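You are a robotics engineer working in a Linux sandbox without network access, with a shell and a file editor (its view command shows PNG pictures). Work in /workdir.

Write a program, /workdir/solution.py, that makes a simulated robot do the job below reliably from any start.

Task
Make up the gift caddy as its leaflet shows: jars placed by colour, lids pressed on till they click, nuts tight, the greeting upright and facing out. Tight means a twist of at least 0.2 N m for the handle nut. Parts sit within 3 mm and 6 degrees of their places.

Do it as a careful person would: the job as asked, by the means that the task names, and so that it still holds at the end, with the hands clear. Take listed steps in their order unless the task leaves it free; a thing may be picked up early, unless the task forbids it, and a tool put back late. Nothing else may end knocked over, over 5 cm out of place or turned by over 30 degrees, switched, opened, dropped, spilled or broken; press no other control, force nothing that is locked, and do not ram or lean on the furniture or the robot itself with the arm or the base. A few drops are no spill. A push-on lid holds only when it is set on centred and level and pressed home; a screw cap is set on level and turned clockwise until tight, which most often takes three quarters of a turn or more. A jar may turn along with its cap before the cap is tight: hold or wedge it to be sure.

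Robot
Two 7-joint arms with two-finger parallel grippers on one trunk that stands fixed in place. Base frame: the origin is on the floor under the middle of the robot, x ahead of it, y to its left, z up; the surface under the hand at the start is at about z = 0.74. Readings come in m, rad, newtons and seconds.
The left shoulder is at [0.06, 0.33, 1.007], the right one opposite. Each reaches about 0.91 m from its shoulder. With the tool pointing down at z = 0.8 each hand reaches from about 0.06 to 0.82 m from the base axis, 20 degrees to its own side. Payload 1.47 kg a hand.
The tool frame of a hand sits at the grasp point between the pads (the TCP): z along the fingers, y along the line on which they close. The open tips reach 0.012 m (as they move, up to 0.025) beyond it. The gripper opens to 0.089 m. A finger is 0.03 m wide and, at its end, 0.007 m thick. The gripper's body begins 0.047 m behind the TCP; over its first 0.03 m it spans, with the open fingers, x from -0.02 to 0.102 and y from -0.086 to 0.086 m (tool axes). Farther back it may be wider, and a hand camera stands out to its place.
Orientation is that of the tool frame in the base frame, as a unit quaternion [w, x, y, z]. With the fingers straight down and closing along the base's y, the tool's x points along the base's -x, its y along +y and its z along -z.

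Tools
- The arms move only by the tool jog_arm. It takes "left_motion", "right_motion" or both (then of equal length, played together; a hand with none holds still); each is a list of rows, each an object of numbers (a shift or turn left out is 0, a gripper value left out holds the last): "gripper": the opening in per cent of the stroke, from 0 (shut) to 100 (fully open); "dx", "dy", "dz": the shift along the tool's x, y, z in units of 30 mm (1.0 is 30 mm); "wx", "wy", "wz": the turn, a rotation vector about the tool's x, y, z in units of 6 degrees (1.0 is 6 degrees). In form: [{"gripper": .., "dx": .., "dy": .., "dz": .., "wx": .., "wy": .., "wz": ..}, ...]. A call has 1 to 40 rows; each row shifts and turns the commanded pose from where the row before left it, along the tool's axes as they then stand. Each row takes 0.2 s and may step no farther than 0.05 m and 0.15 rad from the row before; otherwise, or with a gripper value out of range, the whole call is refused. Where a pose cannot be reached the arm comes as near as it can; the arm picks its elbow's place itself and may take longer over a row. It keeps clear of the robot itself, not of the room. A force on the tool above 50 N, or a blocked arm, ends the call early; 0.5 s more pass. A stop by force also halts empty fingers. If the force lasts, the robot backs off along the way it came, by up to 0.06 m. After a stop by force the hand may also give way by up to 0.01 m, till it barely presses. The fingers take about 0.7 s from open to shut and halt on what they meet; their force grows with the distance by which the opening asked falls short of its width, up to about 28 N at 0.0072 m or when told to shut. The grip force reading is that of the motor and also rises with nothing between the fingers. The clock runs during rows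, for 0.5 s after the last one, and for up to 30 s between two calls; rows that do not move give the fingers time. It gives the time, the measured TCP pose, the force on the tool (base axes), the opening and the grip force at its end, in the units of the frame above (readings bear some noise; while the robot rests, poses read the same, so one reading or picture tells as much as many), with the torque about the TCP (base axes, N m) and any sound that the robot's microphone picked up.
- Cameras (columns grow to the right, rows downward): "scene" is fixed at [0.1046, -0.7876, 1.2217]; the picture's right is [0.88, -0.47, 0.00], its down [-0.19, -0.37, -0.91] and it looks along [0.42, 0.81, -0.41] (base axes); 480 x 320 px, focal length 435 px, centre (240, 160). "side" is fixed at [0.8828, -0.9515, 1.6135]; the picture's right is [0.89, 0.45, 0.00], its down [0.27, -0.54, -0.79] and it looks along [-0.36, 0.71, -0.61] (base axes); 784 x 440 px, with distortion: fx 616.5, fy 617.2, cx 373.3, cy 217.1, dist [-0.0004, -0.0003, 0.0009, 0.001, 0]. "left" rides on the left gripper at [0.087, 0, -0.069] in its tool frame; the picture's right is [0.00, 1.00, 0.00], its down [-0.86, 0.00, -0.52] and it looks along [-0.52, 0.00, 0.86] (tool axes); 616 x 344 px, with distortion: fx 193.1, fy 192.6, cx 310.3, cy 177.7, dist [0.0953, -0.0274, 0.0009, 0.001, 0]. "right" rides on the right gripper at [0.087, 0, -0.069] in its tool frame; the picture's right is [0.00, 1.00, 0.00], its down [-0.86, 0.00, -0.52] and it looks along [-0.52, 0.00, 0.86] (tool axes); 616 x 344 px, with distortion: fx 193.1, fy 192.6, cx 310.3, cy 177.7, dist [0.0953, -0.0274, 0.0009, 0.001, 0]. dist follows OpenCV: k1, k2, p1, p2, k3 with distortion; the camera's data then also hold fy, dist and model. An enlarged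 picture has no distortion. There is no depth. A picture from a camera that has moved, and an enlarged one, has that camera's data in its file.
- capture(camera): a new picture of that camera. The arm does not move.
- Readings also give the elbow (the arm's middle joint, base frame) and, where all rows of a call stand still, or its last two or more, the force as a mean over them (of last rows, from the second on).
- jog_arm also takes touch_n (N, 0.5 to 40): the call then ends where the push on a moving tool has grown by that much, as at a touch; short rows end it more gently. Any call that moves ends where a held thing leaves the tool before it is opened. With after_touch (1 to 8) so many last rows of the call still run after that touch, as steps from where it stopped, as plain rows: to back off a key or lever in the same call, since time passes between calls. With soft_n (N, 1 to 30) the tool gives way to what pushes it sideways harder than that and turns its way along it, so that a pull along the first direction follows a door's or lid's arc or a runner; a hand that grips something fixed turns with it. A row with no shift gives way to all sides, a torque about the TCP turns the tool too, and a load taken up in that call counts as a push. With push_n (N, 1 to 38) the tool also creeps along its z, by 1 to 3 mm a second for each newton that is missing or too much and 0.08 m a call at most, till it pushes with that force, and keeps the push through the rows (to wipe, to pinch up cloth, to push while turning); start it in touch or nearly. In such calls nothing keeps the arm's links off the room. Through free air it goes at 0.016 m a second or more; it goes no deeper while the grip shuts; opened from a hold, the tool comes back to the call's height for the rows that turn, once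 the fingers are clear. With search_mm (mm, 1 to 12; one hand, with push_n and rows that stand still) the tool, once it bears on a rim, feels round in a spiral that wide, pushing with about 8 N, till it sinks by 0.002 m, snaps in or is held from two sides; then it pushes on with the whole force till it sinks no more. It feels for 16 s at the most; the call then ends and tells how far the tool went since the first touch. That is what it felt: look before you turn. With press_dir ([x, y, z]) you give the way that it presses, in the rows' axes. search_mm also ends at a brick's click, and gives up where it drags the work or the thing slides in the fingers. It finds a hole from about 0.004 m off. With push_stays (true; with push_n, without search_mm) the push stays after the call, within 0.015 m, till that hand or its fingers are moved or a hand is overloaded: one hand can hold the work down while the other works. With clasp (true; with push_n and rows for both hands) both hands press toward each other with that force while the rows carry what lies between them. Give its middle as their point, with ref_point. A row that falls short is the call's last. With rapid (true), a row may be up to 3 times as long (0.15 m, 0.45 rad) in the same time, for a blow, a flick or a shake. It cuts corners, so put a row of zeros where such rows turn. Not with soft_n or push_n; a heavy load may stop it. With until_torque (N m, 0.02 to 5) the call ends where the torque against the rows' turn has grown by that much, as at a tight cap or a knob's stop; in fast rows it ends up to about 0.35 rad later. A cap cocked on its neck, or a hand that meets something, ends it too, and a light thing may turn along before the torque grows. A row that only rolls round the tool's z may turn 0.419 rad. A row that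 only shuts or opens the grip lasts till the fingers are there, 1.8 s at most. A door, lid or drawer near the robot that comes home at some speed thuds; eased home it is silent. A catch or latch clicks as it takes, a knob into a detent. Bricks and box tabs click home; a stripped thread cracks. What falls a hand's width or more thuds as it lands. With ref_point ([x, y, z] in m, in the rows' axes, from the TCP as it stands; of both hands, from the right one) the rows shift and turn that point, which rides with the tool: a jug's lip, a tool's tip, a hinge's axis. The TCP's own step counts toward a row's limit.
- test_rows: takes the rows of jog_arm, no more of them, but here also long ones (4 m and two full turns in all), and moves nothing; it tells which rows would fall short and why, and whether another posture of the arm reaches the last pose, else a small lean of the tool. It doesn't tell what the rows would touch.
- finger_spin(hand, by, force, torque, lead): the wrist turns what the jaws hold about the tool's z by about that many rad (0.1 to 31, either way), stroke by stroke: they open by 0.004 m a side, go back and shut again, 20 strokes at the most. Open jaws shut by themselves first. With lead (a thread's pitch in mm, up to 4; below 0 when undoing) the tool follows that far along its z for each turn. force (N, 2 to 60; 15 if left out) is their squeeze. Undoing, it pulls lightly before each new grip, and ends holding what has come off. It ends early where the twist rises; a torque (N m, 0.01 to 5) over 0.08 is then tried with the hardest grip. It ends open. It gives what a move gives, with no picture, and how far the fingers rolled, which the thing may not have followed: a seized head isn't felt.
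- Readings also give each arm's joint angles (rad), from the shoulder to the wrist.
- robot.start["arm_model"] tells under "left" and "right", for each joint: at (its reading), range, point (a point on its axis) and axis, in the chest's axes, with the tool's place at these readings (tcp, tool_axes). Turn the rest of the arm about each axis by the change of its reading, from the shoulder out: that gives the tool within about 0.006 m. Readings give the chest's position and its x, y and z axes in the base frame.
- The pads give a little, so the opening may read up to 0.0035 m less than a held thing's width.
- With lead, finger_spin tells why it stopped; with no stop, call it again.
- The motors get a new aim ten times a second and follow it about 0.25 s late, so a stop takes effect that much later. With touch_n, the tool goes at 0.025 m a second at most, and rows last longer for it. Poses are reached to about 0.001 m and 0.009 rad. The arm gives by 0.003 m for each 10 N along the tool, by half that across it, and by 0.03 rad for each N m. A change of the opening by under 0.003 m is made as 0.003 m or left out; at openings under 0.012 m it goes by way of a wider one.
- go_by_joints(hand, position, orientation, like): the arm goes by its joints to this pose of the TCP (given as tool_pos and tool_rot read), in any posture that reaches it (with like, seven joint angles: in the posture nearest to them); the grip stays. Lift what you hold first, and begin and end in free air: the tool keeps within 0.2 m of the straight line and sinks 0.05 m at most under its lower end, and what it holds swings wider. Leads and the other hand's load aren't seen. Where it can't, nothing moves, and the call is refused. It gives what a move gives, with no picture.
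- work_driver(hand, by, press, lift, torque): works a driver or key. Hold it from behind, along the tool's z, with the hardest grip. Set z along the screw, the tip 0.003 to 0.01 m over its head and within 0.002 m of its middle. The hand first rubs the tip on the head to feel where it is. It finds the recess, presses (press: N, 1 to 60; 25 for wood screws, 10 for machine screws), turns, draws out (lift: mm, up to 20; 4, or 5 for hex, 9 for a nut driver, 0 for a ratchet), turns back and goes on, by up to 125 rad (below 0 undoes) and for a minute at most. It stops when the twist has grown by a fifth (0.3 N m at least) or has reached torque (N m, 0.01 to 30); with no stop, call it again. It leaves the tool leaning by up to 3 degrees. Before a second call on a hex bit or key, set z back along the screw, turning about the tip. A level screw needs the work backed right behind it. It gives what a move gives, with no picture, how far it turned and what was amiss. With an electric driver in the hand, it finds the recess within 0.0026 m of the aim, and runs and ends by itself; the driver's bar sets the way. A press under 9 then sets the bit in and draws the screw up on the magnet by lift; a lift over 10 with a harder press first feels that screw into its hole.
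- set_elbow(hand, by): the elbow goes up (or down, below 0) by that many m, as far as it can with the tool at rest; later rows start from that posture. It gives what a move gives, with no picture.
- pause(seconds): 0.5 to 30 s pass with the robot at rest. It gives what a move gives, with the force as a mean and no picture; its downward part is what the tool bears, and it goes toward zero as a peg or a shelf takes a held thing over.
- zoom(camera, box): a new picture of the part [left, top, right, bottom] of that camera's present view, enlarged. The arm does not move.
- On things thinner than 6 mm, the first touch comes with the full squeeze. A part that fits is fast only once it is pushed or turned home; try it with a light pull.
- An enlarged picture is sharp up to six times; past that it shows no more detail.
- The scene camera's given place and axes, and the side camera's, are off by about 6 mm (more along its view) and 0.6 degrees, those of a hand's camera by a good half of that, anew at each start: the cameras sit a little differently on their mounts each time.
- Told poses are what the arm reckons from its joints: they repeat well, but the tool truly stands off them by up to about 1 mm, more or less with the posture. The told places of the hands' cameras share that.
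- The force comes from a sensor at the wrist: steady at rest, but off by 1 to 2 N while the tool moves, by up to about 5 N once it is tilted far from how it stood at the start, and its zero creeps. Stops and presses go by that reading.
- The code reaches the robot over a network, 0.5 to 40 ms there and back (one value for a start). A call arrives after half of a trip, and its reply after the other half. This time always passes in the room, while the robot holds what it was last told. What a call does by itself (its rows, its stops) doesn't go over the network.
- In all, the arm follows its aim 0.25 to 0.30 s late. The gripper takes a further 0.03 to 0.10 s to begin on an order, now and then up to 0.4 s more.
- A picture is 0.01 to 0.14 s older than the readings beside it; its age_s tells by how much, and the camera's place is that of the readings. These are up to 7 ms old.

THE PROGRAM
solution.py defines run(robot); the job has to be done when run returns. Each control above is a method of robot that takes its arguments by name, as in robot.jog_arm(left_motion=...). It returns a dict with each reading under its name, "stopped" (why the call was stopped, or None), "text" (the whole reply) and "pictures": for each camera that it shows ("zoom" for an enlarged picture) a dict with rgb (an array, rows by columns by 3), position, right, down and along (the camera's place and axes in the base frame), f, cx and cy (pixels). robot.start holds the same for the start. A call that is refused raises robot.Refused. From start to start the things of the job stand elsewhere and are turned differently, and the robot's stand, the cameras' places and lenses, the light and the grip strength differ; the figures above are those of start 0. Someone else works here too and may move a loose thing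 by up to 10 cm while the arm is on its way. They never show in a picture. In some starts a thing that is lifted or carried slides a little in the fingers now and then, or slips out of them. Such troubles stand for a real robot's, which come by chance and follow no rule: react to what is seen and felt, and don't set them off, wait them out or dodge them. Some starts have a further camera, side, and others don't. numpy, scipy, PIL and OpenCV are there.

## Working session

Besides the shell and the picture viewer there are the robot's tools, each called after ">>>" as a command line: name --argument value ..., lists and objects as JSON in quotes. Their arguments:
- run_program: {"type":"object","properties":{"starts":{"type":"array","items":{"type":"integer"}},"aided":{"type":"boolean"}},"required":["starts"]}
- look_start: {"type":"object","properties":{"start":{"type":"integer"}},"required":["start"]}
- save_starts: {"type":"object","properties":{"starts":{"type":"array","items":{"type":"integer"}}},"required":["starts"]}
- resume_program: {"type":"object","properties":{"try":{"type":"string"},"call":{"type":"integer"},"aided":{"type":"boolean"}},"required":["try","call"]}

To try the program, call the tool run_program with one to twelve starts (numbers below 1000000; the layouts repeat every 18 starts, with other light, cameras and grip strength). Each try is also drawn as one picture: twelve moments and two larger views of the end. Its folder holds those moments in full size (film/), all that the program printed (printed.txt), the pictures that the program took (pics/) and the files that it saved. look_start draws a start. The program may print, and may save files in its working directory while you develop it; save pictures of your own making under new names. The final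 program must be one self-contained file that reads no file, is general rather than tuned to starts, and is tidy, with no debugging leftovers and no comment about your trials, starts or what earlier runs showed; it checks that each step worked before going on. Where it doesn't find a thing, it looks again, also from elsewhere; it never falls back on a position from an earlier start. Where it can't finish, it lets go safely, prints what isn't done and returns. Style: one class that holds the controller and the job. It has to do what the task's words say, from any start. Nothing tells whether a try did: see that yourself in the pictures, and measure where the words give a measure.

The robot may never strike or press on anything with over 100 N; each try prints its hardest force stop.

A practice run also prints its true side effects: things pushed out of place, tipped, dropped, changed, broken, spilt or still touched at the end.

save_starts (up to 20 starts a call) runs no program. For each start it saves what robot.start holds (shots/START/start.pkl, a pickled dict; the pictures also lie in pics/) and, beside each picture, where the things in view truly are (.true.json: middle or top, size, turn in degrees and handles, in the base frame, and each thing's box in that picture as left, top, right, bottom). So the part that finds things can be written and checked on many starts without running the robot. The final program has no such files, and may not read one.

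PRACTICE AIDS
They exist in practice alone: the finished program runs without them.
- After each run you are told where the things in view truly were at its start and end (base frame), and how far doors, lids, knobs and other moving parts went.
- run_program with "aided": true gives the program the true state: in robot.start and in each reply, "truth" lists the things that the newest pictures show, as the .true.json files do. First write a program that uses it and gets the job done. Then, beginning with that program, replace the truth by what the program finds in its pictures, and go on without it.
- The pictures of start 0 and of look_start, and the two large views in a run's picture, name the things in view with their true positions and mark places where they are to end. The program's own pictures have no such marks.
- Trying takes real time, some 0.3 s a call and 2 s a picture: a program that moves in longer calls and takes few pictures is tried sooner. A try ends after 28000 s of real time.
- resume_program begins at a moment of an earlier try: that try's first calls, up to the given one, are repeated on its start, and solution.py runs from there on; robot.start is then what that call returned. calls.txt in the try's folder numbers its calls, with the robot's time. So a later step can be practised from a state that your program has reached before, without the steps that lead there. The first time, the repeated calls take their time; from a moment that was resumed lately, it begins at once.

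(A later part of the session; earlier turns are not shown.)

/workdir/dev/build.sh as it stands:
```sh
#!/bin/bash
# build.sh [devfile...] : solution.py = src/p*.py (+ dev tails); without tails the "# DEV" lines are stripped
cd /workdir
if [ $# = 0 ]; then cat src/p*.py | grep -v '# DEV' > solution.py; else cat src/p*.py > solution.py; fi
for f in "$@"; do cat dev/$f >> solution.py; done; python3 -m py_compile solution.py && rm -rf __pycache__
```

```bash
cd /workdir; dev/build.sh; wc -l solution.py; grep -c "DEV" solution.py; python3 -m pyflakes solution.py 2>&1 | head; cp solution.py old/solution_040.py
```

```text
2569 solution.py
0
python3.13: No module named pyflakes
```

>>> run_program --starts '[145,146,147,148,149,150,152,153,156,157,159,161]'

```text
start 145: the program ran to its end; ended at 2341 s after 1184 calls; force stops 0; side effects: none; picture: runs/040_start145/film.png
truly, at the start (base frame, m): gift caddy middle [0.67, 0.17, 0.825], turned -90.0 degrees; long divider middle [0.77, -0.09, 0.77], turned -90.0 degrees; short divider middle [0.705, -0.07, 0.77], turned -90.0 degrees; short divider middle [0.64, -0.07, 0.77], turned -90.0 degrees; plain roll jar middle [0.688, 0.419, 0.782], turned -90.0 degrees; plain roll jar middle [0.769, 0.548, 0.782], turned 31.0 degrees; seaweed roll jar middle [0.773, 0.333, 0.782], turned -90.0 degrees; seaweed roll jar middle [0.688, 0.505, 0.782], turned -90.0 degrees; chilli roll jar middle [0.688, 0.333, 0.782], turned -90.0 degrees; chilli roll jar middle [0.773, 0.419, 0.782], turned -90.0 degrees; carrying bar middle [0.525, 0.17, 0.758], turned -90.0 degrees; greeting plaque middle [0.565, -0.03, 0.774], turned -90.0 degrees; handle nut middle [0.57, -0.134, 0.759], turned 165.0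 degrees; handle nut middle [0.517, -0.164, 0.759], turned -29.0 degrees; jar lid middle [0.518, 0.419, 0.759], turned -90.0 degrees; jar lid middle [0.59, 0.525, 0.759], turned 158.0 degrees
truly, at the end (base frame, m): gift caddy middle [0.671, 0.187, 0.825], turned -90.0 degrees; long divider middle [0.676, 0.188, 0.778], turned 90.0 degrees; short divider middle [0.676, 0.221, 0.778], turned 180.0 degrees; short divider middle [0.676, 0.153, 0.778], turned 180.0 degrees; plain roll jar middle [0.642, 0.256, 0.79], turned -55.0 degrees; plain roll jar middle [0.71, 0.256, 0.79], turned 56.0 degrees; seaweed roll jar middle [0.642, 0.187, 0.79], turned -166.0 degrees; seaweed roll jar middle [0.71, 0.187, 0.79], turned -138.0 degrees; chilli roll jar middle [0.641, 0.12, 0.79], turned -73.0 degrees; chilli roll jar middle [0.71, 0.119, 0.79], turned 142.0 degrees; carrying bar middle [0.676, 0.188, 0.883], turned -90.0 degrees; greeting plaque middle [0.6, 0.188, 0.782], turned -90.0 degrees; handle nut middle [0.676, 0.295, 0.896], turned 116.0 degrees; handle nut middle [0.675, 0.08, 0.896], turned -78.0 degrees; jar lid middle [0.71, 0.187, 0.817], turned -60.0 degrees; jar lid middle [0.641, 0.12, 0.817], turned 88.0 degrees
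In place: short divider, within 0.7 mm
In place: short divider, within 0.6 mm
Setback: the caddy is not where it was
Setback: the caddy is not where it was
Setback: the long divider is not where it was
In place: long divider, within 1.0 mm
In place: orange jar, within 0.8 mm
In place: green jar, within 0.6 mm
In place: yellow jar, within 0.8 mm
In place: orange jar, within 0.9 mm
In place: green jar, within 0.8 mm
Setback: the yellow jar is not where it was
In place: yellow jar, within 1.6 mm
In place: lid, within 1.4 mm
In place: lid, within 0.5 mm
In place: lid, within 0.8 mm
In place: lid, within 1.0 mm
In place: lid, within 1.4 mm
In place: lid, within 1.3 mm
In place: bar, within 0.5 mm
The nut is tight at 0.34 N m
In place: nut, within 0.7 mm
The nut is tight at 0.29 N m
In place: nut, within 0.7 mm
In place: plaque, within 2.0 mm
Not in place: nothing

start 146: the program ran to its end; ended at 1870 s after 948 calls; force stops 0; side effects: none; picture: runs/040_start146/film.png
truly, at the start (base frame, m): gift caddy middle [0.52, 0.12, 0.825], turned -90.0 degrees; long divider middle [0.62, -0.14, 0.77], turned -90.0 degrees; short divider middle [0.555, -0.12, 0.77], turned -90.0 degrees; short divider middle [0.49, -0.12, 0.77], turned -90.0 degrees; plain roll jar middle [0.541, 0.352, 0.782], turned -78.0 degrees; plain roll jar middle [0.605, 0.565, 0.765], turned 174.0 degrees; seaweed roll jar middle [0.623, 0.283, 0.782], turned -90.0 degrees; seaweed roll jar middle [0.538, 0.435, 0.782], turned 22.0 degrees; chilli roll jar middle [0.538, 0.283, 0.782], turned -90.0 degrees; chilli roll jar middle [0.623, 0.369, 0.782], turned -90.0 degrees; carrying bar middle [0.34, 0.103, 0.758], turned 80.0 degrees; greeting plaque middle [0.415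, -0.08, 0.774], turned -90.0 degrees; handle nut middle [0.359, -0.094, 0.759], turned 5.0 degrees; handle nut middle [0.315, -0.177, 0.75], turned 28.0 degrees; jar lid middle [0.368, 0.369, 0.759], turned -90.0 degrees; jar lid middle [0.454, 0.497, 0.759], turned -126.0 degrees
truly, at the end (base frame, m): gift caddy middle [0.521, 0.12, 0.825], turned -91.0 degrees; long divider middle [0.525, 0.119, 0.778], turned -91.0 degrees; short divider middle [0.526, 0.153, 0.778], turned 179.0 degrees; short divider middle [0.525, 0.085, 0.778], turned 179.0 degrees; plain roll jar middle [0.492, 0.189, 0.79], turned -46.0 degrees; plain roll jar middle [0.561, 0.186, 0.79], turned 40.0 degrees; seaweed roll jar middle [0.491, 0.12, 0.79], turned -121.0 degrees; seaweed roll jar middle [0.56, 0.119, 0.79], turned 40.0 degrees; chilli roll jar middle [0.49, 0.052, 0.79], turned -46.0 degrees; chilli roll jar middle [0.559, 0.051, 0.79], turned -73.0 degrees; carrying bar middle [0.525, 0.119, 0.883], turned 89.0 degrees; greeting plaque middle [0.449, 0.121, 0.782], turned -91.0 degrees; handle nut middle [0.524, 0.012, 0.896], turned 45.0 degrees; handle nut middle [0.526, 0.227, 0.896], turned -3.0 degrees; jar lid middle [0.56, 0.119, 0.817], turned -151.0 degrees; jar lid middle [0.49, 0.052, 0.817], turned 164.0 degrees
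In place: short divider, within 0.6 mm
In place: short divider, within 0.7 mm
In place: long divider, within 1.3 mm
In place: orange jar, within 1.0 mm
In place: green jar, within 1.8 mm
In place: yellow jar, within 0.9 mm
In place: orange jar, within 0.9 mm
In place: green jar, within 0.9 mm
In place: yellow jar, within 0.3 mm
Setback: the lid is not where it was
In place: lid, within 1.6 mm
In place: lid, within 1.3 mm
In place: lid, within 0.7 mm
In place: lid, within 0.7 mm
In place: lid, within 1.4 mm
In place: lid, within 1.0 mm
In place: bar, within 0.6 mm
The nut is tight at 0.31 N m
In place: nut, within 1.0 mm
The nut is tight at 0.31 N m
In place: nut, within 0.6 mm
In place: plaque, within 1.1 mm
Not in place: nothing

start 147: the program ran to its end; ended at 1712 s after 919 calls; force stops 0; side effects: none; picture: runs/040_start147/film.png
truly, at the start (base frame, m): gift caddy middle [0.57, 0.12, 0.825], turned -90.0 degrees; long divider middle [0.67, -0.14, 0.77], turned -90.0 degrees; short divider middle [0.605, -0.12, 0.77], turned -90.0 degrees; short divider middle [0.54, -0.12, 0.77], turned -90.0 degrees; plain roll jar middle [0.588, 0.369, 0.782], turned -90.0 degrees; plain roll jar middle [0.684, 0.489, 0.782], turned 13.0 degrees; seaweed roll jar middle [0.673, 0.283, 0.782], turned -90.0 degrees; seaweed roll jar middle [0.588, 0.455, 0.782], turned -90.0 degrees; chilli roll jar middle [0.588, 0.283, 0.782], turned -90.0 degrees; chilli roll jar middle [0.712, 0.405, 0.782], turned 26.0 degrees; carrying bar middle [0.425, 0.12, 0.758], turned -90.0 degrees; greeting plaque middle [0.465, -0.08, 0.774], turned -90.0 degrees; handle nut middle [0.387, -0.118, 0.759], turned 131.0 degrees; handle nut middle [0.392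, -0.184, 0.759], turned -124.0 degrees; jar lid middle [0.372, 0.362, 0.758], turned -15.0 degrees; jar lid middle [0.503, 0.455, 0.759], turned -90.0 degrees
truly, at the end (base frame, m): gift caddy middle [0.571, 0.12, 0.825], turned -90.0 degrees; long divider middle [0.576, 0.12, 0.778], turned -90.0 degrees; short divider middle [0.576, 0.153, 0.778], turned 180.0 degrees; short divider middle [0.576, 0.085, 0.778], turned 180.0 degrees; plain roll jar middle [0.541, 0.188, 0.79], turned -52.0 degrees; plain roll jar middle [0.609, 0.188, 0.79], turned -44.0 degrees; seaweed roll jar middle [0.542, 0.12, 0.79], turned -177.0 degrees; seaweed roll jar middle [0.61, 0.12, 0.79], turned -146.0 degrees; chilli roll jar middle [0.541, 0.052, 0.79], turned -129.0 degrees; chilli roll jar middle [0.609, 0.051, 0.79], turned 34.0 degrees; carrying bar middle [0.576, 0.12, 0.883], turned -90.0 degrees; greeting plaque middle [0.467, -0.08, 0.774], turned -90.0 degrees; handle nut middle [0.444, -0.074, 0.763], turned 27.0 degrees; handle nut middle [0.575, 0.012, 0.896], turned -61.0 degrees; jar lid middle [0.609, 0.051, 0.817], turned 27.0 degrees; jar lid middle [0.61, 0.12, 0.817], turned -150.0 degrees
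In place: short divider, within 1.9 mm
In place: short divider, within 1.0 mm
In place: long divider, within 0.8 mm
Setback: the orange jar is not where it was
In place: orange jar, within 1.1 mm
In place: green jar, within 1.5 mm
In place: yellow jar, within 0.9 mm
In place: orange jar, within 1.1 mm
In place: green jar, within 0.8 mm
In place: yellow jar, within 1.7 mm
In place: lid, within 1.0 mm
In place: lid, within 0.6 mm
In place: lid, within 0.4 mm
In place: lid, within 1.4 mm
In place: lid, within 1.2 mm
In place: lid, within 1.4 mm
In place: bar, within 1.4 mm
Setback: the nut slipped out
The nut is tight at 0.31 N m
In place: nut, within 0.2 mm
Setback: the nut cannot be taken
Setback: the nut cannot be taken
Setback: the nut cannot be taken
Setback: the nut cannot be taken
Not in place: 1 x nut, 1 x plaque

start 148: the program ran to its end; ended at 2027 s after 1042 calls; force stops 0; side effects: none; picture: runs/040_start148/film.png
truly, at the start (base frame, m): gift caddy middle [0.52, 0.02, 0.825], turned -90.0 degrees; long divider middle [0.62, -0.24, 0.77], turned -90.0 degrees; short divider middle [0.555, -0.22, 0.77], turned -90.0 degrees; short divider middle [0.49, -0.22, 0.77], turned -90.0 degrees; plain roll jar middle [0.538, 0.269, 0.782], turned -90.0 degrees; plain roll jar middle [0.623, 0.355, 0.782], turned -90.0 degrees; seaweed roll jar middle [0.623, 0.183, 0.782], turned -90.0 degrees; seaweed roll jar middle [0.553, 0.345, 0.782], turned -173.0 degrees; chilli roll jar middle [0.538, 0.183, 0.782], turned -90.0 degrees; chilli roll jar middle [0.623, 0.269, 0.782], turned -90.0 degrees; carrying bar middle [0.313, -0.034, 0.752], turned -90.0 degrees; greeting plaque middle [0.415, -0.18, 0.774], turned -90.0 degrees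; handle nut middle [0.368, -0.255, 0.759], turned 111.0 degrees; handle nut middle [0.345, -0.32, 0.759], turned 125.0 degrees; jar lid middle [0.368, 0.269, 0.759], turned -90.0 degrees; jar lid middle [0.453, 0.355, 0.759], turned -90.0 degrees
truly, at the end (base frame, m): gift caddy middle [0.521, 0.022, 0.825], turned -91.0 degrees; long divider middle [0.526, 0.022, 0.778], turned -91.0 degrees; short divider middle [0.526, 0.056, 0.778], turned 179.0 degrees; short divider middle [0.525, -0.012, 0.778], turned 179.0 degrees; plain roll jar middle [0.492, 0.089, 0.79], turned -74.0 degrees; plain roll jar middle [0.562, 0.088, 0.79], turned -138.0 degrees; seaweed roll jar middle [0.492, 0.021, 0.79], turned -135.0 degrees; seaweed roll jar middle [0.56, 0.021, 0.79], turned 134.0 degrees; chilli roll jar middle [0.491, -0.045, 0.79], turned -56.0 degrees; chilli roll jar middle [0.558, -0.047, 0.79], turned -60.0 degrees; carrying bar middle [0.526, 0.022, 0.883], turned -91.0 degrees; greeting plaque middle [0.45, 0.023, 0.782], turned -91.0 degrees; handle nut middle [0.527, 0.129, 0.896], turned -173.0 degrees; handle nut middle [0.525, -0.086, 0.896], turned -142.0 degrees; jar lid middle [0.56, 0.021, 0.817], turned -130.0 degrees; jar lid middle [0.491, -0.045, 0.817], turned -141.0 degrees
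In place: short divider, within 1.1 mm
In place: short divider, within 0.9 mm
In place: long divider, within 1.2 mm
In place: orange jar, within 1.1 mm
In place: green jar, within 1.8 mm
In place: yellow jar, within 1.2 mm
In place: orange jar, within 0.9 mm
In place: green jar, within 1.2 mm
In place: yellow jar, within 1.8 mm
In place: lid, within 0.7 mm
Setback: the lid is not where it was
In place: lid, within 1.9 mm
In place: lid, within 0.8 mm
In place: lid, within 1.9 mm
In place: lid, within 1.4 mm
In place: lid, within 1.0 mm
In place: bar, within 0.6 mm
The nut is tight at 0.28 N m
In place: nut, within 0.5 mm
Setback: the nut slipped out
The nut is tight at 0.29 N m
In place: nut, within 0.5 mm
In place: plaque, within 1.7 mm
Not in place: nothing

start 149: the program ran to its end; ended at 389 s after 190 calls; force stops 0; side effects: none; picture: runs/040_start149/film.png
truly, at the start (base frame, m): gift caddy middle [0.45, -0.003, 0.825], turned -89.0 degrees; long divider middle [0.57, -0.24, 0.77], turned -90.0 degrees; short divider middle [0.505, -0.22, 0.77], turned -90.0 degrees; short divider middle [0.44, -0.22, 0.77], turned -90.0 degrees; plain roll jar middle [0.488, 0.269, 0.782], turned -90.0 degrees; plain roll jar middle [0.573, 0.355, 0.782], turned -90.0 degrees; seaweed roll jar middle [0.573, 0.183, 0.782], turned -90.0 degrees; seaweed roll jar middle [0.495, 0.38, 0.782], turned -154.0 degrees; chilli roll jar middle [0.488, 0.183, 0.782], turned -90.0 degrees; chilli roll jar middle [0.599, 0.278, 0.782], turned -98.0 degrees; carrying bar middle [0.309, 0.014, 0.758], turned -83.0 degrees; greeting plaque middle [0.365, -0.18, 0.774], turned -90.0 degrees; handle nut middle [0.318, -0.267, 0.759], turned 176.0 degrees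; handle nut middle [0.33, -0.355, 0.759], turned 43.0 degrees; jar lid middle [0.291, 0.298, 0.759], turned -107.0 degrees; jar lid middle [0.398, 0.392, 0.759], turned -136.0 degrees
truly, at the end (base frame, m): gift caddy middle [0.45, -0.003, 0.825], turned -89.0 degrees; long divider middle [0.57, -0.24, 0.77], turned -90.0 degrees; short divider middle [0.505, -0.22, 0.77], turned -90.0 degrees; short divider middle [0.44, -0.22, 0.77], turned -90.0 degrees; plain roll jar middle [0.488, 0.269, 0.782], turned -90.0 degrees; plain roll jar middle [0.573, 0.355, 0.782], turned -90.0 degrees; seaweed roll jar middle [0.573, 0.183, 0.782], turned -90.0 degrees; seaweed roll jar middle [0.495, 0.38, 0.782], turned -154.0 degrees; chilli roll jar middle [0.488, 0.183, 0.782], turned -90.0 degrees; chilli roll jar middle [0.599, 0.278, 0.782], turned -98.0 degrees; carrying bar middle [0.309, 0.014, 0.758], turned -83.0 degrees; greeting plaque middle [0.365, -0.18, 0.774], turned -90.0 degrees; handle nut middle [0.318, -0.267, 0.759], turned 176.0 degrees; handle nut middle [0.33, -0.355, 0.759], turned 43.0 degrees; jar lid middle [0.291, 0.298, 0.759], turned -107.0 degrees; jar lid middle [0.398, 0.392, 0.759], turned -136.0 degrees
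Setback: the caddy did not show clearly
Setback: the caddy did not show clearly
Setback: the caddy did not show clearly
Setback: the caddy did not show clearly
Not in place: 2 x short divider, 1 x long divider, 2 x yellow jar, 2 x green jar, 2 x orange jar, 6 x lid, 1 x bar, 2 x nut, 1 x plaque

start 150: the program ran to its end; ended at 1761 s after 920 calls; force stops 0; side effects: none; picture: runs/040_start150/film.png
truly, at the start (base frame, m): gift caddy middle [0.57, 0.07, 0.825], turned -90.0 degrees; long divider middle [0.67, -0.19, 0.77], turned -90.0 degrees; short divider middle [0.605, -0.17, 0.77], turned -90.0 degrees; short divider middle [0.54, -0.17, 0.77], turned -90.0 degrees; plain roll jar middle [0.588, 0.319, 0.782], turned -90.0 degrees; plain roll jar middle [0.718, 0.514, 0.765], turned -177.0 degrees; seaweed roll jar middle [0.673, 0.233, 0.782], turned -90.0 degrees; seaweed roll jar middle [0.588, 0.405, 0.782], turned -90.0 degrees; chilli roll jar middle [0.588, 0.233, 0.782], turned -90.0 degrees; chilli roll jar middle [0.674, 0.354, 0.782], turned -166.0 degrees; carrying bar middle [0.425, 0.07, 0.758], turned -90.0 degrees; greeting plaque middle [0.465, -0.13, 0.774], turned -90.0 degrees; handle nut middle [0.391, -0.18, 0.759], turned -118.0 degrees; handle nut middle [0.377, -0.235, 0.759], turned 178.0 degrees; jar lid middle [0.401, 0.319, 0.759], turned -54.0 degrees; jar lid middle [0.503, 0.405, 0.759], turned -90.0 degrees
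truly, at the end (base frame, m): gift caddy middle [0.571, 0.069, 0.825], turned -90.0 degrees; long divider middle [0.576, 0.069, 0.778], turned -90.0 degrees; short divider middle [0.576, 0.103, 0.778], turned 180.0 degrees; short divider middle [0.576, 0.035, 0.778], turned 180.0 degrees; plain roll jar middle [0.542, 0.137, 0.79], turned -47.0 degrees; plain roll jar middle [0.61, 0.137, 0.79], turned 76.0 degrees; seaweed roll jar middle [0.542, 0.069, 0.79], turned -123.0 degrees; seaweed roll jar middle [0.61, 0.069, 0.79], turned -136.0 degrees; chilli roll jar middle [0.541, 0.001, 0.79], turned -55.0 degrees; chilli roll jar middle [0.61, 0.001, 0.79], turned -146.0 degrees; carrying bar middle [0.575, 0.069, 0.883], turned -90.0 degrees; greeting plaque middle [0.5, 0.07, 0.782], turned -90.0 degrees; handle nut middle [0.575, -0.038, 0.896], turned -57.0 degrees; handle nut middle [0.576, 0.177, 0.896], turned 139.0 degrees; jar lid middle [0.61, 0.069, 0.817], turned -14.0 degrees; jar lid middle [0.541, 0.001, 0.817], turned -150.0 degrees
In place: short divider, within 1.0 mm
In place: short divider, within 0.7 mm
In place: long divider, within 1.3 mm
In place: orange jar, within 0.8 mm
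In place: green jar, within 1.3 mm
In place: yellow jar, within 0.4 mm
In place: orange jar, within 1.1 mm
In place: green jar, within 1.1 mm
In place: yellow jar, within 0.7 mm
In place: lid, within 0.9 mm
In place: lid, within 1.1 mm
In place: lid, within 0.7 mm
In place: lid, within 0.5 mm
In place: lid, within 1.3 mm
In place: lid, within 0.9 mm
In place: bar, within 0.7 mm
The nut is tight at 0.33 N m
In place: nut, within 0.3 mm
The nut is tight at 0.32 N m
In place: nut, within 1.3 mm
In place: plaque, within 1.0 mm
Not in place: nothing

start 152: the program ran to its end; ended at 1736 s after 912 calls; force stops 0; side effects: none; picture: runs/040_start152/film.png
truly, at the start (base frame, m): gift caddy middle [0.57, 0.02, 0.825], turned -90.0 degrees; long divider middle [0.67, -0.24, 0.77], turned -90.0 degrees; short divider middle [0.605, -0.22, 0.77], turned -90.0 degrees; short divider middle [0.54, -0.22, 0.77], turned -90.0 degrees; plain roll jar middle [0.588, 0.269, 0.782], turned -90.0 degrees; plain roll jar middle [0.675, 0.397, 0.782], turned 113.0 degrees; seaweed roll jar middle [0.673, 0.183, 0.782], turned -90.0 degrees; seaweed roll jar middle [0.588, 0.355, 0.782], turned -90.0 degrees; chilli roll jar middle [0.588, 0.183, 0.782], turned -90.0 degrees; chilli roll jar middle [0.673, 0.269, 0.782], turned -90.0 degrees; carrying bar middle [0.425, 0.02, 0.758], turned -90.0 degrees; greeting plaque middle [0.465, -0.18, 0.774], turned -90.0 degrees; handle nut middle [0.418, -0.261, 0.759], turned 95.0 degrees; handle nut middle [0.388, -0.371, 0.75], turned -16.0 degrees; jar lid middle [0.405, 0.252, 0.759], turned 5.0 degrees; jar lid middle [0.522, 0.406, 0.757], turned 93.0 degrees
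truly, at the end (base frame, m): gift caddy middle [0.571, 0.019, 0.825], turned -90.0 degrees; long divider middle [0.576, 0.02, 0.778], turned -90.0 degrees; short divider middle [0.576, 0.054, 0.778], turned 180.0 degrees; short divider middle [0.576, -0.014, 0.778], turned 180.0 degrees; plain roll jar middle [0.542, 0.088, 0.79], turned -45.0 degrees; plain roll jar middle [0.61, 0.088, 0.79], turned 31.0 degrees; seaweed roll jar middle [0.54, 0.019, 0.79], turned -132.0 degrees; seaweed roll jar middle [0.61, 0.018, 0.79], turned -139.0 degrees; chilli roll jar middle [0.541, -0.048, 0.79], turned -53.0 degrees; chilli roll jar middle [0.61, -0.049, 0.79], turned -66.0 degrees; carrying bar middle [0.576, 0.019, 0.883], turned -90.0 degrees; greeting plaque middle [0.5, 0.02, 0.782], turned -91.0 degrees; handle nut middle [0.576, 0.127, 0.896], turned 166.0 degrees; handle nut middle [0.575, -0.088, 0.896], turned 149.0 degrees; jar lid middle [0.61, 0.018, 0.817], turned 54.0 degrees; jar lid middle [0.541, -0.048, 0.817], turned -47.0 degrees
In place: short divider, within 0.9 mm
In place: short divider, within 1.0 mm
In place: long divider, within 1.2 mm
In place: orange jar, within 0.8 mm
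In place: green jar, within 1.2 mm
In place: yellow jar, within 1.0 mm
In place: orange jar, within 0.9 mm
In place: green jar, within 2.3 mm
In place: yellow jar, within 1.3 mm
In place: lid, within 0.6 mm
In place: lid, within 1.5 mm
In place: lid, within 1.6 mm
In place: lid, within 0.6 mm
In place: lid, within 1.5 mm
In place: lid, within 1.3 mm
In place: bar, within 0.4 mm
The nut is tight at 0.27 N m
In place: nut, within 1.2 mm
The nut is tight at 0.29 N m
In place: nut, within 0.5 mm
In place: plaque, within 1.9 mm
Not in place: nothing

start 153: the program ran to its end; ended at 1992 s after 1038 calls; force stops 0; side effects: none; picture: runs/040_start153/film.png
truly, at the start (base frame, m): gift caddy middle [0.52, 0.07, 0.825], turned -90.0 degrees; long divider middle [0.62, -0.19, 0.77], turned -90.0 degrees; short divider middle [0.555, -0.17, 0.77], turned -90.0 degrees; short divider middle [0.49, -0.17, 0.77], turned -90.0 degrees; plain roll jar middle [0.538, 0.319, 0.782], turned -90.0 degrees; plain roll jar middle [0.728, 0.431, 0.765], turned 87.0 degrees; seaweed roll jar middle [0.623, 0.233, 0.782], turned -90.0 degrees; seaweed roll jar middle [0.562, 0.407, 0.782], turned 170.0 degrees; chilli roll jar middle [0.538, 0.233, 0.782], turned -90.0 degrees; chilli roll jar middle [0.723, 0.353, 0.765], turned 90.0 degrees; carrying bar middle [0.375, 0.07, 0.758], turned -90.0 degrees; greeting plaque middle [0.415, -0.13, 0.774], turned -90.0 degrees; handle nut middle [0.341, -0.217, 0.759], turned 133.0 degrees; handle nut middle [0.408, -0.32, 0.75], turned 19.0 degrees; jar lid middle [0.357, 0.378, 0.759], turned 101.0 degrees; jar lid middle [0.479, 0.44, 0.759], turned 35.0 degrees
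truly, at the end (base frame, m): gift caddy middle [0.521, 0.071, 0.825], turned -90.0 degrees; long divider middle [0.525, 0.071, 0.778], turned -90.0 degrees; short divider middle [0.525, 0.105, 0.778], turned -180.0 degrees; short divider middle [0.526, 0.037, 0.778], turned 180.0 degrees; plain roll jar middle [0.49, 0.139, 0.79], turned 174.0 degrees; plain roll jar middle [0.56, 0.139, 0.79], turned 131.0 degrees; seaweed roll jar middle [0.49, 0.071, 0.79], turned -166.0 degrees; seaweed roll jar middle [0.56, 0.071, 0.79], turned 105.0 degrees; chilli roll jar middle [0.491, 0.002, 0.79], turned -47.0 degrees; chilli roll jar middle [0.559, 0.003, 0.79], turned -38.0 degrees; carrying bar middle [0.525, 0.071, 0.883], turned -90.0 degrees; greeting plaque middle [0.45, 0.071, 0.782], turned -90.0 degrees; handle nut middle [0.526, 0.178, 0.896], turned -172.0 degrees; handle nut middle [0.525, -0.037, 0.896], turned -168.0 degrees; jar lid middle [0.56, 0.071, 0.817], turned 52.0 degrees; jar lid middle [0.491, 0.002, 0.817], turned -24.0 degrees
In place: short divider, within 0.8 mm
In place: short divider, within 0.6 mm
In place: long divider, within 0.9 mm
In place: orange jar, within 0.3 mm
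In place: green jar, within 1.7 mm
In place: yellow jar, within 1.0 mm
In place: green jar, within 1.5 mm
In place: orange jar, within 1.3 mm
In place: yellow jar, within 1.2 mm
In place: lid, within 1.4 mm
In place: lid, within 1.0 mm
In place: lid, within 0.3 mm
In place: lid, within 0.7 mm
In place: lid, within 1.8 mm
In place: lid, within 0.5 mm
In place: bar, within 1.0 mm
The nut is tight at 0.29 N m
In place: nut, within 0.8 mm
The nut is tight at 0.35 N m
In place: nut, within 0.2 mm
Setback: the caddy is not where it was
In place: plaque, within 2.0 mm
Not in place: nothing

start 156: the program ran to its end; ended at 1910 s after 984 calls; force stops 0; side effects: none; picture: runs/040_start156/film.png
truly, at the start (base frame, m): gift caddy middle [0.618, 0.013, 0.825], turned -89.0 degrees; long divider middle [0.67, -0.24, 0.77], turned -90.0 degrees; short divider middle [0.605, -0.22, 0.77], turned -90.0 degrees; short divider middle [0.54, -0.22, 0.77], turned -90.0 degrees; plain roll jar middle [0.588, 0.269, 0.782], turned -90.0 degrees; plain roll jar middle [0.714, 0.466, 0.765], turned 179.0 degrees; seaweed roll jar middle [0.673, 0.183, 0.782], turned -90.0 degrees; seaweed roll jar middle [0.588, 0.355, 0.782], turned -90.0 degrees; chilli roll jar middle [0.588, 0.183, 0.782], turned -90.0 degrees; chilli roll jar middle [0.673, 0.269, 0.782], turned -90.0 degrees; carrying bar middle [0.446, -0.006, 0.758], turned 80.0 degrees; greeting plaque middle [0.465, -0.18, 0.774], turned -90.0 degrees; handle nut middle [0.43, -0.27, 0.759], turned -140.0 degrees; handle nut middle [0.473, -0.319, 0.759], turned 93.0 degrees; jar lid middle [0.418, 0.269, 0.759], turned -90.0 degrees; jar lid middle [0.51, 0.394, 0.759], turned 99.0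 degrees
truly, at the end (base frame, m): gift caddy middle [0.619, 0.013, 0.825], turned -89.0 degrees; long divider middle [0.624, 0.014, 0.778], turned -89.0 degrees; short divider middle [0.624, 0.047, 0.778], turned -180.0 degrees; short divider middle [0.624, -0.021, 0.778], turned -180.0 degrees; plain roll jar middle [0.588, 0.081, 0.79], turned -64.0 degrees; plain roll jar middle [0.657, 0.082, 0.79], turned -169.0 degrees; seaweed roll jar middle [0.589, 0.012, 0.79], turned -118.0 degrees; seaweed roll jar middle [0.658, 0.014, 0.79], turned -134.0 degrees; chilli roll jar middle [0.591, -0.055, 0.79], turned -95.0 degrees; chilli roll jar middle [0.659, -0.054, 0.79], turned -65.0 degrees; carrying bar middle [0.624, 0.013, 0.883], turned 90.0 degrees; greeting plaque middle [0.548, 0.013, 0.782], turned -90.0 degrees; handle nut middle [0.625, -0.094, 0.896], turned -68.0 degrees; handle nut middle [0.623, 0.121, 0.896], turned 79.0 degrees; jar lid middle [0.658, 0.014, 0.817], turned -39.0 degrees; jar lid middle [0.591, -0.055, 0.817], turned 39.0 degrees
In place: short divider, within 0.9 mm
In place: short divider, within 0.9 mm
In place: long divider, within 1.2 mm
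In place: orange jar, within 0.8 mm
In place: green jar, within 1.2 mm
In place: yellow jar, within 1.0 mm
In place: orange jar, within 0.7 mm
In place: green jar, within 1.8 mm
Setback: the yellow jar is not where it was
In place: yellow jar, within 1.0 mm
In place: lid, within 1.6 mm
In place: lid, within 1.8 mm
In place: lid, within 1.2 mm
In place: lid, within 0.6 mm
In place: lid, within 1.8 mm
In place: lid, within 0.8 mm
In place: bar, within 1.5 mm
The nut is tight at 0.28 N m
In place: nut, within 0.8 mm
The nut is tight at 0.28 N m
In place: nut, within 0.5 mm
In place: plaque, within 0.9 mm
Not in place: nothing

start 157: the program ran to its end; ended at 1977 s after 995 calls; force stops 0; side effects: none; picture: runs/040_start157/film.png
truly, at the start (base frame, m): gift caddy middle [0.62, 0.02, 0.825], turned -90.0 degrees; long divider middle [0.72, -0.24, 0.77], turned -90.0 degrees; short divider middle [0.655, -0.22, 0.77], turned -90.0 degrees; short divider middle [0.59, -0.22, 0.77], turned -90.0 degrees; plain roll jar middle [0.638, 0.269, 0.782], turned -90.0 degrees; plain roll jar middle [0.761, 0.465, 0.766], turned -5.0 degrees; seaweed roll jar middle [0.723, 0.183, 0.782], turned -90.0 degrees; seaweed roll jar middle [0.638, 0.355, 0.782], turned -90.0 degrees; chilli roll jar middle [0.638, 0.183, 0.782], turned -90.0 degrees; chilli roll jar middle [0.761, 0.316, 0.782], turned -1.0 degrees; carrying bar middle [0.508, 0.009, 0.758], turned -91.0 degrees; greeting plaque middle [0.515, -0.18, 0.774], turned -90.0 degrees; handle nut middle [0.522, -0.271, 0.759], turned 81.0 degrees; handle nut middle [0.526, -0.332, 0.759], turned -123.0 degrees; jar lid middle [0.468, 0.269, 0.759], turned -90.0 degrees; jar lid middle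 [0.553, 0.355, 0.759], turned -90.0 degrees
truly, at the end (base frame, m): gift caddy middle [0.621, 0.019, 0.825], turned -90.0 degrees; long divider middle [0.625, 0.019, 0.778], turned -90.0 degrees; short divider middle [0.626, 0.053, 0.778], turned 179.0 degrees; short divider middle [0.625, -0.015, 0.778], turned 180.0 degrees; plain roll jar middle [0.591, 0.087, 0.79], turned 173.0 degrees; plain roll jar middle [0.66, 0.087, 0.79], turned -66.0 degrees; seaweed roll jar middle [0.591, 0.019, 0.79], turned -151.0 degrees; seaweed roll jar middle [0.66, 0.018, 0.79], turned -134.0 degrees; chilli roll jar middle [0.59, -0.049, 0.79], turned -72.0 degrees; chilli roll jar middle [0.658, -0.05, 0.79], turned 15.0 degrees; carrying bar middle [0.625, 0.019, 0.883], turned -91.0 degrees; greeting plaque middle [0.55, 0.019, 0.782], turned -90.0 degrees; handle nut middle [0.625, -0.089, 0.896], turned 179.0 degrees; handle nut middle [0.626, 0.126, 0.896], turned -151.0 degrees; jar lid middle [0.66, 0.018, 0.817], turned -130.0 degrees; jar lid middle [0.59, -0.049, 0.817], turned -140.0 degrees
In place: short divider, within 1.0 mm
In place: short divider, within 1.0 mm
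In place: long divider, within 1.1 mm
In place: orange jar, within 1.1 mm
Setback: the green jar is not where it was
In place: yellow jar, within 2.2 mm
In place: green jar, within 0.4 mm
In place: orange jar, within 1.2 mm
In place: green jar, within 1.1 mm
In place: yellow jar, within 2.2 mm
In place: lid, within 0.7 mm
In place: lid, within 1.4 mm
In place: lid, within 1.1 mm
In place: lid, within 1.0 mm
In place: lid, within 0.7 mm
In place: lid, within 0.3 mm
In place: bar, within 1.0 mm
The nut is tight at 0.33 N m
In place: nut, within 0.4 mm
The nut is tight at 0.28 N m
In place: nut, within 0.2 mm
In place: plaque, within 1.0 mm
Not in place: nothing

start 159: the program ran to its end; ended at 1911 s after 982 calls; force stops 0; side effects: none; picture: runs/040_start159/film.png
truly, at the start (base frame, m): gift caddy middle [0.47, 0.02, 0.825], turned -90.0 degrees; long divider middle [0.57, -0.24, 0.77], turned -90.0 degrees; short divider middle [0.505, -0.22, 0.77], turned -90.0 degrees; short divider middle [0.44, -0.22, 0.77], turned -90.0 degrees; plain roll jar middle [0.488, 0.269, 0.782], turned -90.0 degrees; plain roll jar middle [0.609, 0.388, 0.782], turned -106.0 degrees; seaweed roll jar middle [0.573, 0.183, 0.782], turned -90.0 degrees; seaweed roll jar middle [0.507, 0.466, 0.765], turned 179.0 degrees; chilli roll jar middle [0.488, 0.183, 0.782], turned -90.0 degrees; chilli roll jar middle [0.573, 0.269, 0.782], turned -90.0 degrees; carrying bar middle [0.325, 0.02, 0.758], turned -90.0 degrees; greeting plaque middle [0.365, -0.18, 0.774], turned -90.0 degrees; handle nut middle [0.278, -0.27, 0.759], turned 24.0 degrees; handle nut middle [0.304, -0.324, 0.759], turned 43.0 degrees; jar lid middle [0.277, 0.281, 0.759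], turned -79.0 degrees; jar lid middle [0.404, 0.392, 0.759], turned -24.0 degrees
truly, at the end (base frame, m): gift caddy middle [0.471, 0.02, 0.825], turned -90.0 degrees; long divider middle [0.475, 0.02, 0.778], turned -90.0 degrees; short divider middle [0.475, 0.054, 0.778], turned 180.0 degrees; short divider middle [0.475, -0.014, 0.778], turned 180.0 degrees; plain roll jar middle [0.442, 0.088, 0.79], turned 174.0 degrees; plain roll jar middle [0.51, 0.087, 0.79], turned -126.0 degrees; seaweed roll jar middle [0.441, 0.02, 0.79], turned -137.0 degrees; seaweed roll jar middle [0.51, 0.019, 0.79], turned 111.0 degrees; chilli roll jar middle [0.441, -0.048, 0.79], turned -53.0 degrees; chilli roll jar middle [0.509, -0.05, 0.79], turned -59.0 degrees; carrying bar middle [0.475, 0.02, 0.883], turned -91.0 degrees; greeting plaque middle [0.399, 0.021, 0.782], turned -90.0 degrees; handle nut middle [0.476, 0.127, 0.896], turned 104.0 degrees; handle nut middle [0.474, -0.088, 0.896], turned 148.0 degrees; jar lid middle [0.441, -0.048, 0.817], turned -129.0 degrees; jar lid middle [0.51, 0.019, 0.817], turned -84.0 degrees
In place: short divider, within 1.1 mm
In place: short divider, within 0.7 mm
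In place: long divider, within 0.7 mm
In place: orange jar, within 0.4 mm
In place: green jar, within 1.4 mm
In place: yellow jar, within 1.8 mm
In place: orange jar, within 1.5 mm
In place: yellow jar, within 1.7 mm
In place: green jar, within 1.2 mm
In place: lid, within 0.6 mm
In place: lid, within 1.1 mm
In place: lid, within 0.5 mm
In place: lid, within 1.5 mm
In place: lid, within 1.1 mm
In place: lid, within 1.5 mm
In place: bar, within 0.8 mm
The nut is tight at 0.27 N m
In place: nut, within 0.9 mm
The nut is tight at 0.31 N m
In place: nut, within 0.2 mm
In place: plaque, within 1.4 mm
Not in place: nothing

start 161: the program ran to its end; ended at 1969 s after 1052 calls; force stops 0; side effects: none; picture: runs/040_start161/film.png
truly, at the start (base frame, m): gift caddy middle [0.648, 0.107, 0.825], turned 1.0 degrees; long divider middle [0.77, -0.14, 0.77], turned -90.0 degrees; short divider middle [0.705, -0.12, 0.77], turned -90.0 degrees; short divider middle [0.64, -0.12, 0.77], turned -90.0 degrees; plain roll jar middle [0.688, 0.369, 0.782], turned -90.0 degrees; plain roll jar middle [0.785, 0.475, 0.782], turned -60.0 degrees; seaweed roll jar middle [0.759, 0.298, 0.782], turned -8.0 degrees; seaweed roll jar middle [0.688, 0.455, 0.782], turned -90.0 degrees; chilli roll jar middle [0.688, 0.283, 0.782], turned -90.0 degrees; chilli roll jar middle [0.804, 0.383, 0.782], turned -104.0 degrees; carrying bar middle [0.47, 0.009, 0.756], turned 95.0 degrees; greeting plaque middle [0.565, -0.08, 0.774], turned -90.0 degrees; handle nut middle [0.506, -0.147, 0.759], turned -72.0 degrees; handle nut middle [0.507, -0.27, 0.75], turned 160.0 degrees; jar lid middle [0.518, 0.369, 0.759], turned -90.0 degrees; jar lid middle [0.575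, 0.468, 0.759], turned 175.0 degrees
truly, at the end (base frame, m): gift caddy middle [0.626, 0.115, 0.825], turned 19.0 degrees; long divider middle [0.625, 0.119, 0.778], turned -161.0 degrees; short divider middle [0.657, 0.13, 0.778], turned -71.0 degrees; short divider middle [0.592, 0.108, 0.778], turned -71.0 degrees; plain roll jar middle [0.571, 0.064, 0.79], turned -84.0 degrees; plain roll jar middle [0.548, 0.129, 0.79], turned 176.0 degrees; seaweed roll jar middle [0.635, 0.086, 0.79], turned -4.0 degrees; seaweed roll jar middle [0.613, 0.15, 0.79], turned -122.0 degrees; chilli roll jar middle [0.699, 0.108, 0.79], turned -56.0 degrees; chilli roll jar middle [0.676, 0.172, 0.79], turned -126.0 degrees; carrying bar middle [0.625, 0.119, 0.883], turned -161.0 degrees; greeting plaque middle [0.649, 0.048, 0.782], turned 19.0 degrees; handle nut middle [0.523, 0.084, 0.896], turned -83.0 degrees; handle nut middle [0.726, 0.154, 0.896], turned 89.0 degrees; jar lid middle [0.613, 0.15, 0.817], turned -105.0 degrees; jar lid middle [0.699, 0.108, 0.817], turned -147.0 degrees
In place: short divider, within 1.6 mm
In place: short divider, within 0.5 mm
In place: long divider, within 0.7 mm
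In place: orange jar, within 1.1 mm
In place: green jar, within 0.6 mm
In place: yellow jar, within 1.4 mm
Setback: the orange jar slipped out
In place: orange jar, within 1.0 mm
In place: green jar, within 0.8 mm
In place: yellow jar, within 0.7 mm
In place: lid, within 0.6 mm
In place: lid, within 2.0 mm
In place: lid, within 1.6 mm
In place: lid, within 1.4 mm
In place: lid, within 0.5 mm
In place: lid, within 0.5 mm
In place: bar, within 0.9 mm
The nut is tight at 0.28 N m
In place: nut, within 0.3 mm
The nut is tight at 0.34 N m
In place: nut, within 0.4 mm
In place: plaque, within 0.7 mm
Not in place: nothing
```

```bash
cd /workdir; ls runs/040_start149 runs/040_start149/pics | head -40; ls runs/040_start149/pics | wc -l; sed -n 1,150p src/p6_look.py
```

```text
runs/040_start149:
calls.txt
film
film.png
pics
printed.txt
solution.py

runs/040_start149/pics:
000_left.json
000_left.png
000_right.json
000_right.png
000_scene.json
000_scene.png
000_side.json
000_side.png
017_zoom.json
017_zoom.png
027_zoom.json
027_zoom.png
033_zoom.json
033_zoom.png
037_zoom.json
037_zoom.png
042_zoom.json
042_zoom.png
044_zoom.json
044_zoom.png
048_zoom.json
048_zoom.png
057_zoom.json
057_zoom.png
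062_zoom.json
062_zoom.png
067_zoom.json
067_zoom.png
069_zoom.json
069_zoom.png
073_zoom.json
104
    # ------------------------------------------------------------ looking

    def picture(self, hand, points=None, border=0.012):
        """A picture from the hand's camera, enlarged round the points (base frame) if some are given."""
        lens = self.robot.start["pictures"][hand]
        size = np.array(lens["rgb"].shape[1::-1], float)
        middle, half = size / 2, size / 2
        if points is not None:
            local = carry(inverse(self.tool(hand) @ self.mount[hand]), points)
            flat = np.clip(local[:, :2] / np.maximum(local[:, 2:], 0.02), -1.5, 1.5)
            square = (flat ** 2).sum(1, keepdims=True)
            bent = flat * (1 + lens["dist"][0] * square + lens["dist"][1] * square ** 2)
            pixels = bent * lens["f"] + (lens["cx"], lens["cy"])
            low, high = np.clip([pixels.min(0), pixels.max(0)], 0, size)
            wanted = (high - low) / 2 + border * lens["f"] / max(np.median(local[:, 2]), 0.05)
            half = size / 2 * np.clip((wanted / half).max(), 1 / 6, 1)
            middle = np.clip((low + high) / 2, half, size - half)
        region = [int(round(v)) for v in (*(middle - half), *(middle + half))]
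        shot = self.robot.zoom(camera=hand, box=region)["pictures"]["zoom"]
        if hand not in self.gains:
            self.gains[hand] = white_balance(shot["rgb"])
        axes = Rotation.from_matrix(np.array([shot["right"], shot["down"], shot["along"]]).T).as_matrix()
        tool = pose(self.tool(hand)[:3, 3], axes @ MOUNT[:3, :3].T)
        return make_view(shot, hand, tool, self.mount[hand], self.opening(hand), self.gains[hand])

    def picture_of(self, hand, thing, border=0.012):
        return self.picture(hand, carry(thing.frame, thing.model.hull), border)

    def viewpoints(self, hand, target, distance, pitch):
        """Poses from which the hand's camera faces the target, by their wrist's roll.

        The camera looks straight down at a pitch of 30 degrees, and the tool does at 0.
        """
        inward, found = self.inward(hand, target), []
        for yaw in range(0, 360, 20):
            facing = spin(2, yaw) @ spin(1, pitch) @ DOWN
            sight = (facing @ MOUNT)[:3, :3] @ unit(np.array([0, -0.1, 1]))
            for slant, farther in ((0, 1), (0.2, 1), (0.4, 1), (0.6, 1.1), (0.9, 1.2), (1.3, 1.35)):
                eye = target - farther * distance * unit(sight - slant * inward)
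                frame = pose(eye - facing[:3, :3] @ MOUNT[:3, 3], facing)
                frame = lifted(frame, max(SAFE_Z + 0.035 - frame[2, 3], 0))
                right, down, along = carry(inverse(frame @ MOUNT), target)
                if abs(right) > along or not -0.6 < down / along < 0.25 or stretch(self.chains[hand], frame) > 0.63 \
                        or SIDE[hand] * (frame - self.board.frame)[1, 3] < -0.17:
                    continue
                angles = self.posture(hand, frame)
                if angles is not None and abs(angles[6]) < 2.3 and gap(hand_at(STROKE), frame, self.obstacles()) >= 0.03:
                    found.append((angles[6], frame))
                    break
        return [frame for _, frame in sorted(found, key=lambda entry: entry[0])]

    def free_hand(self, point):
        """The hand that is to look at the point: the nearer one, unless it holds something."""
        return min(HANDS, key=lambda hand: (bool(self.held[hand]), np.linalg.norm(self.chains[hand].points[0] - point)))

    def look_from(self, hand, frames, target, radius):
        """Pictures of what lies within the radius of the target, from those of these poses that the hand gets to."""
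        views = []
        self.make_way(hand)
        if self.opening(hand) < STROKE - 0.01:
            self.set_grip(hand, STROKE)
        for frame in frames:
            if self.route(hand, frame):
                self.travel(hand, frame)
                views.append(self.picture(hand, target + rim(cylinder(radius / MM, (-15, 15)), 0)))
        return views

    def look_round(self, hand, target, radius, distance, shares, pitch=0):
        """Pictures of what lies within the radius of the target, from viewpoints at these shares of the wrist's roll."""
        frames = self.viewpoints(hand, target, distance, pitch)
        chosen = sorted({round(share * (len(frames) - 1)) for share in shares if frames},
                        reverse=bool(self.joints(hand)[6] > 0))
        return self.look_from(hand, [frames[i] for i in chosen], target, radius)

    def look_at_face(self, thing, side):
        """A picture, if one can be had, of the side of a plate that its x points to (1) or away from (-1)."""
        target = self.middle(thing)
        offers = [(side * unit((frame @ MOUNT)[:3, 3] - target) @ thing.frame[:3, 0], hand, frame)
                  for hand in HANDS if not self.held[hand] for frame in self.viewpoints(hand, target, 0.3, -20)]
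        return [view for facing, hand, frame in sorted(offers, key=lambda offer: offer[0])[-1:] if facing > 0.4
                for view in self.look_from(hand, [frame], target, thing.model.half.max())]

    def overview(self, hand, y, x=0.47):
        """A wide picture from high above the table."""
        facing = spin(2, 180) @ spin(1, 31) @ DOWN
        self.make_way(hand)
        self.travel(hand, pose(np.array([x, y, 1.17]) - facing[:3, :3] @ MOUNT[:3, 3], facing))
        return self.picture(hand)

    def calibrate(self, hand, views):
        """Learn how the hand's camera truly sits, from views of the caddy. Returns all the views, corrected."""
        middle = carry(self.caddy.frame, (0, 0, 0.045))
        views = views + self.look_round(hand, middle, 0.12, 0.29, (0.0, 0.5, 1.0), pitch=0)
        views = views + self.look_round(hand, middle, 0.12, 0.29, (0.25, 0.75), pitch=30)
        for _ in range(2):
            self.mount[hand], frame, found = fit_mount(views, self.caddy.frame, self.obstacles(self.caddy))
            for view in views:
                view.camera = view.tool @ self.mount[hand]
            front, back = (coloured_share(MODELS["holder"].painted, np.array([frame @ spin(2, yaw)]), views, MM)[0]
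                           for yaw in (0, 180))
            self.place_caddy(frame if front >= back else frame @ spin(2, 180))
            if front >= back:
                break
        print("CAL", hand, found, front, back)  # DEV
        if found < 0.55 or len(views) < 3:
            raise RuntimeError("the caddy did not show clearly")
        return views

    def survey(self, attempt):
        """Find the board, caddy, leaflet and parts, and calibrate both cameras. Each attempt looks from elsewhere."""
        wide = {hand: [self.overview(hand, y + 0.04 * attempt, 0.47 + 0.02 * attempt)]
                for hand, y in (("right", -0.1), ("left", 0.3))}
        views = wide["right"] + wide["left"]
        offers = candidates("board", views, np.array([0.55, 0.05]), 0.3, None)
        if not offers or offers[0][1] < 0.6:
            raise RuntimeError("the board was not found")
        self.board.frame = self.room = offers[0][0]
        self.leaflet.frame = find_leaflet(views, self.board.frame)
        offers = candidates("caddy", views, self.board.frame[:3, 3], 0.35, self.board.frame)
        if not offers or offers[0][1] < 0.3:
            raise RuntimeError("the caddy was not found")
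        self.caddy.frame, _ = fit_pose(self.caddy.model, offers[0][0], views, [],
                                       (10, 10, 0.01), (0.01, 0.01, 4), (8, 6, 4, 4, 3, 2, 1))
        views = [view for hand in HANDS for view in self.calibrate(hand, wide[hand])]
        self.board.frame, _ = fit_pose(self.board.model, self.board.frame, views, self.obstacles(),
                                       (10, 10, 0.01), (0.01, 0.01, 2), (10, 8, 6, 4, 2, 1))
        self.room, self.leaflet.frame = self.board.frame, find_leaflet(views, self.board.frame)
        self.racks = [Record(name=f"rack {x}", model=model(rack_shape(spacing)), frame=self.board.frame @ at(x, y, 0))
                      for spacing, x, y in RACKS]
        self.take_stock(wide["right"] + wide["left"])

    def take_stock(self, views=()):
        """Look all over the table for the missing parts, where they stand or lie flat; from more sides while some are left."""
        views = list(views)
        for pitch, shares in ((30, (0.5,)), (10, (0.2, 0.8))):
            for hand, y in (("right", -0.27), ("right", -0.03), ("left", 0.2), ("left", 0.42)):
                if self.missing() and not self.held[hand]:
                    views += self.look_round(hand, carry(self.board.frame, (0.02, y, 0.015)), 0.2, 0.36, shares, pitch)
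            wanted = Counter(thing.kind for thing in self.missing())
            found = find_plates(views, wanted, self.racks, self.obstacles())
            others = self.obstacles() + [(MODELS[kind], frame) for kind, frame in found]
            found += find_parts(views, wanted, carry(self.board.frame, (0, 0.08, 0)), 0.52, others, self.board.frame)
            for kind, frame in found:
                thing = next(thing for thing in self.missing() if thing.kind == kind)
                thing.frame = frame
                thing.studied = thing.last_seen is None and kind != "plaque" and lean(frame) < 5 \
                    and abs(beyond(self.board.frame, frame[:3, 3]).max()) > 0.025

    def review(self, spot):
        """Look round the spot from many sides: check what is believed to lie there, and search for what is missing."""
```

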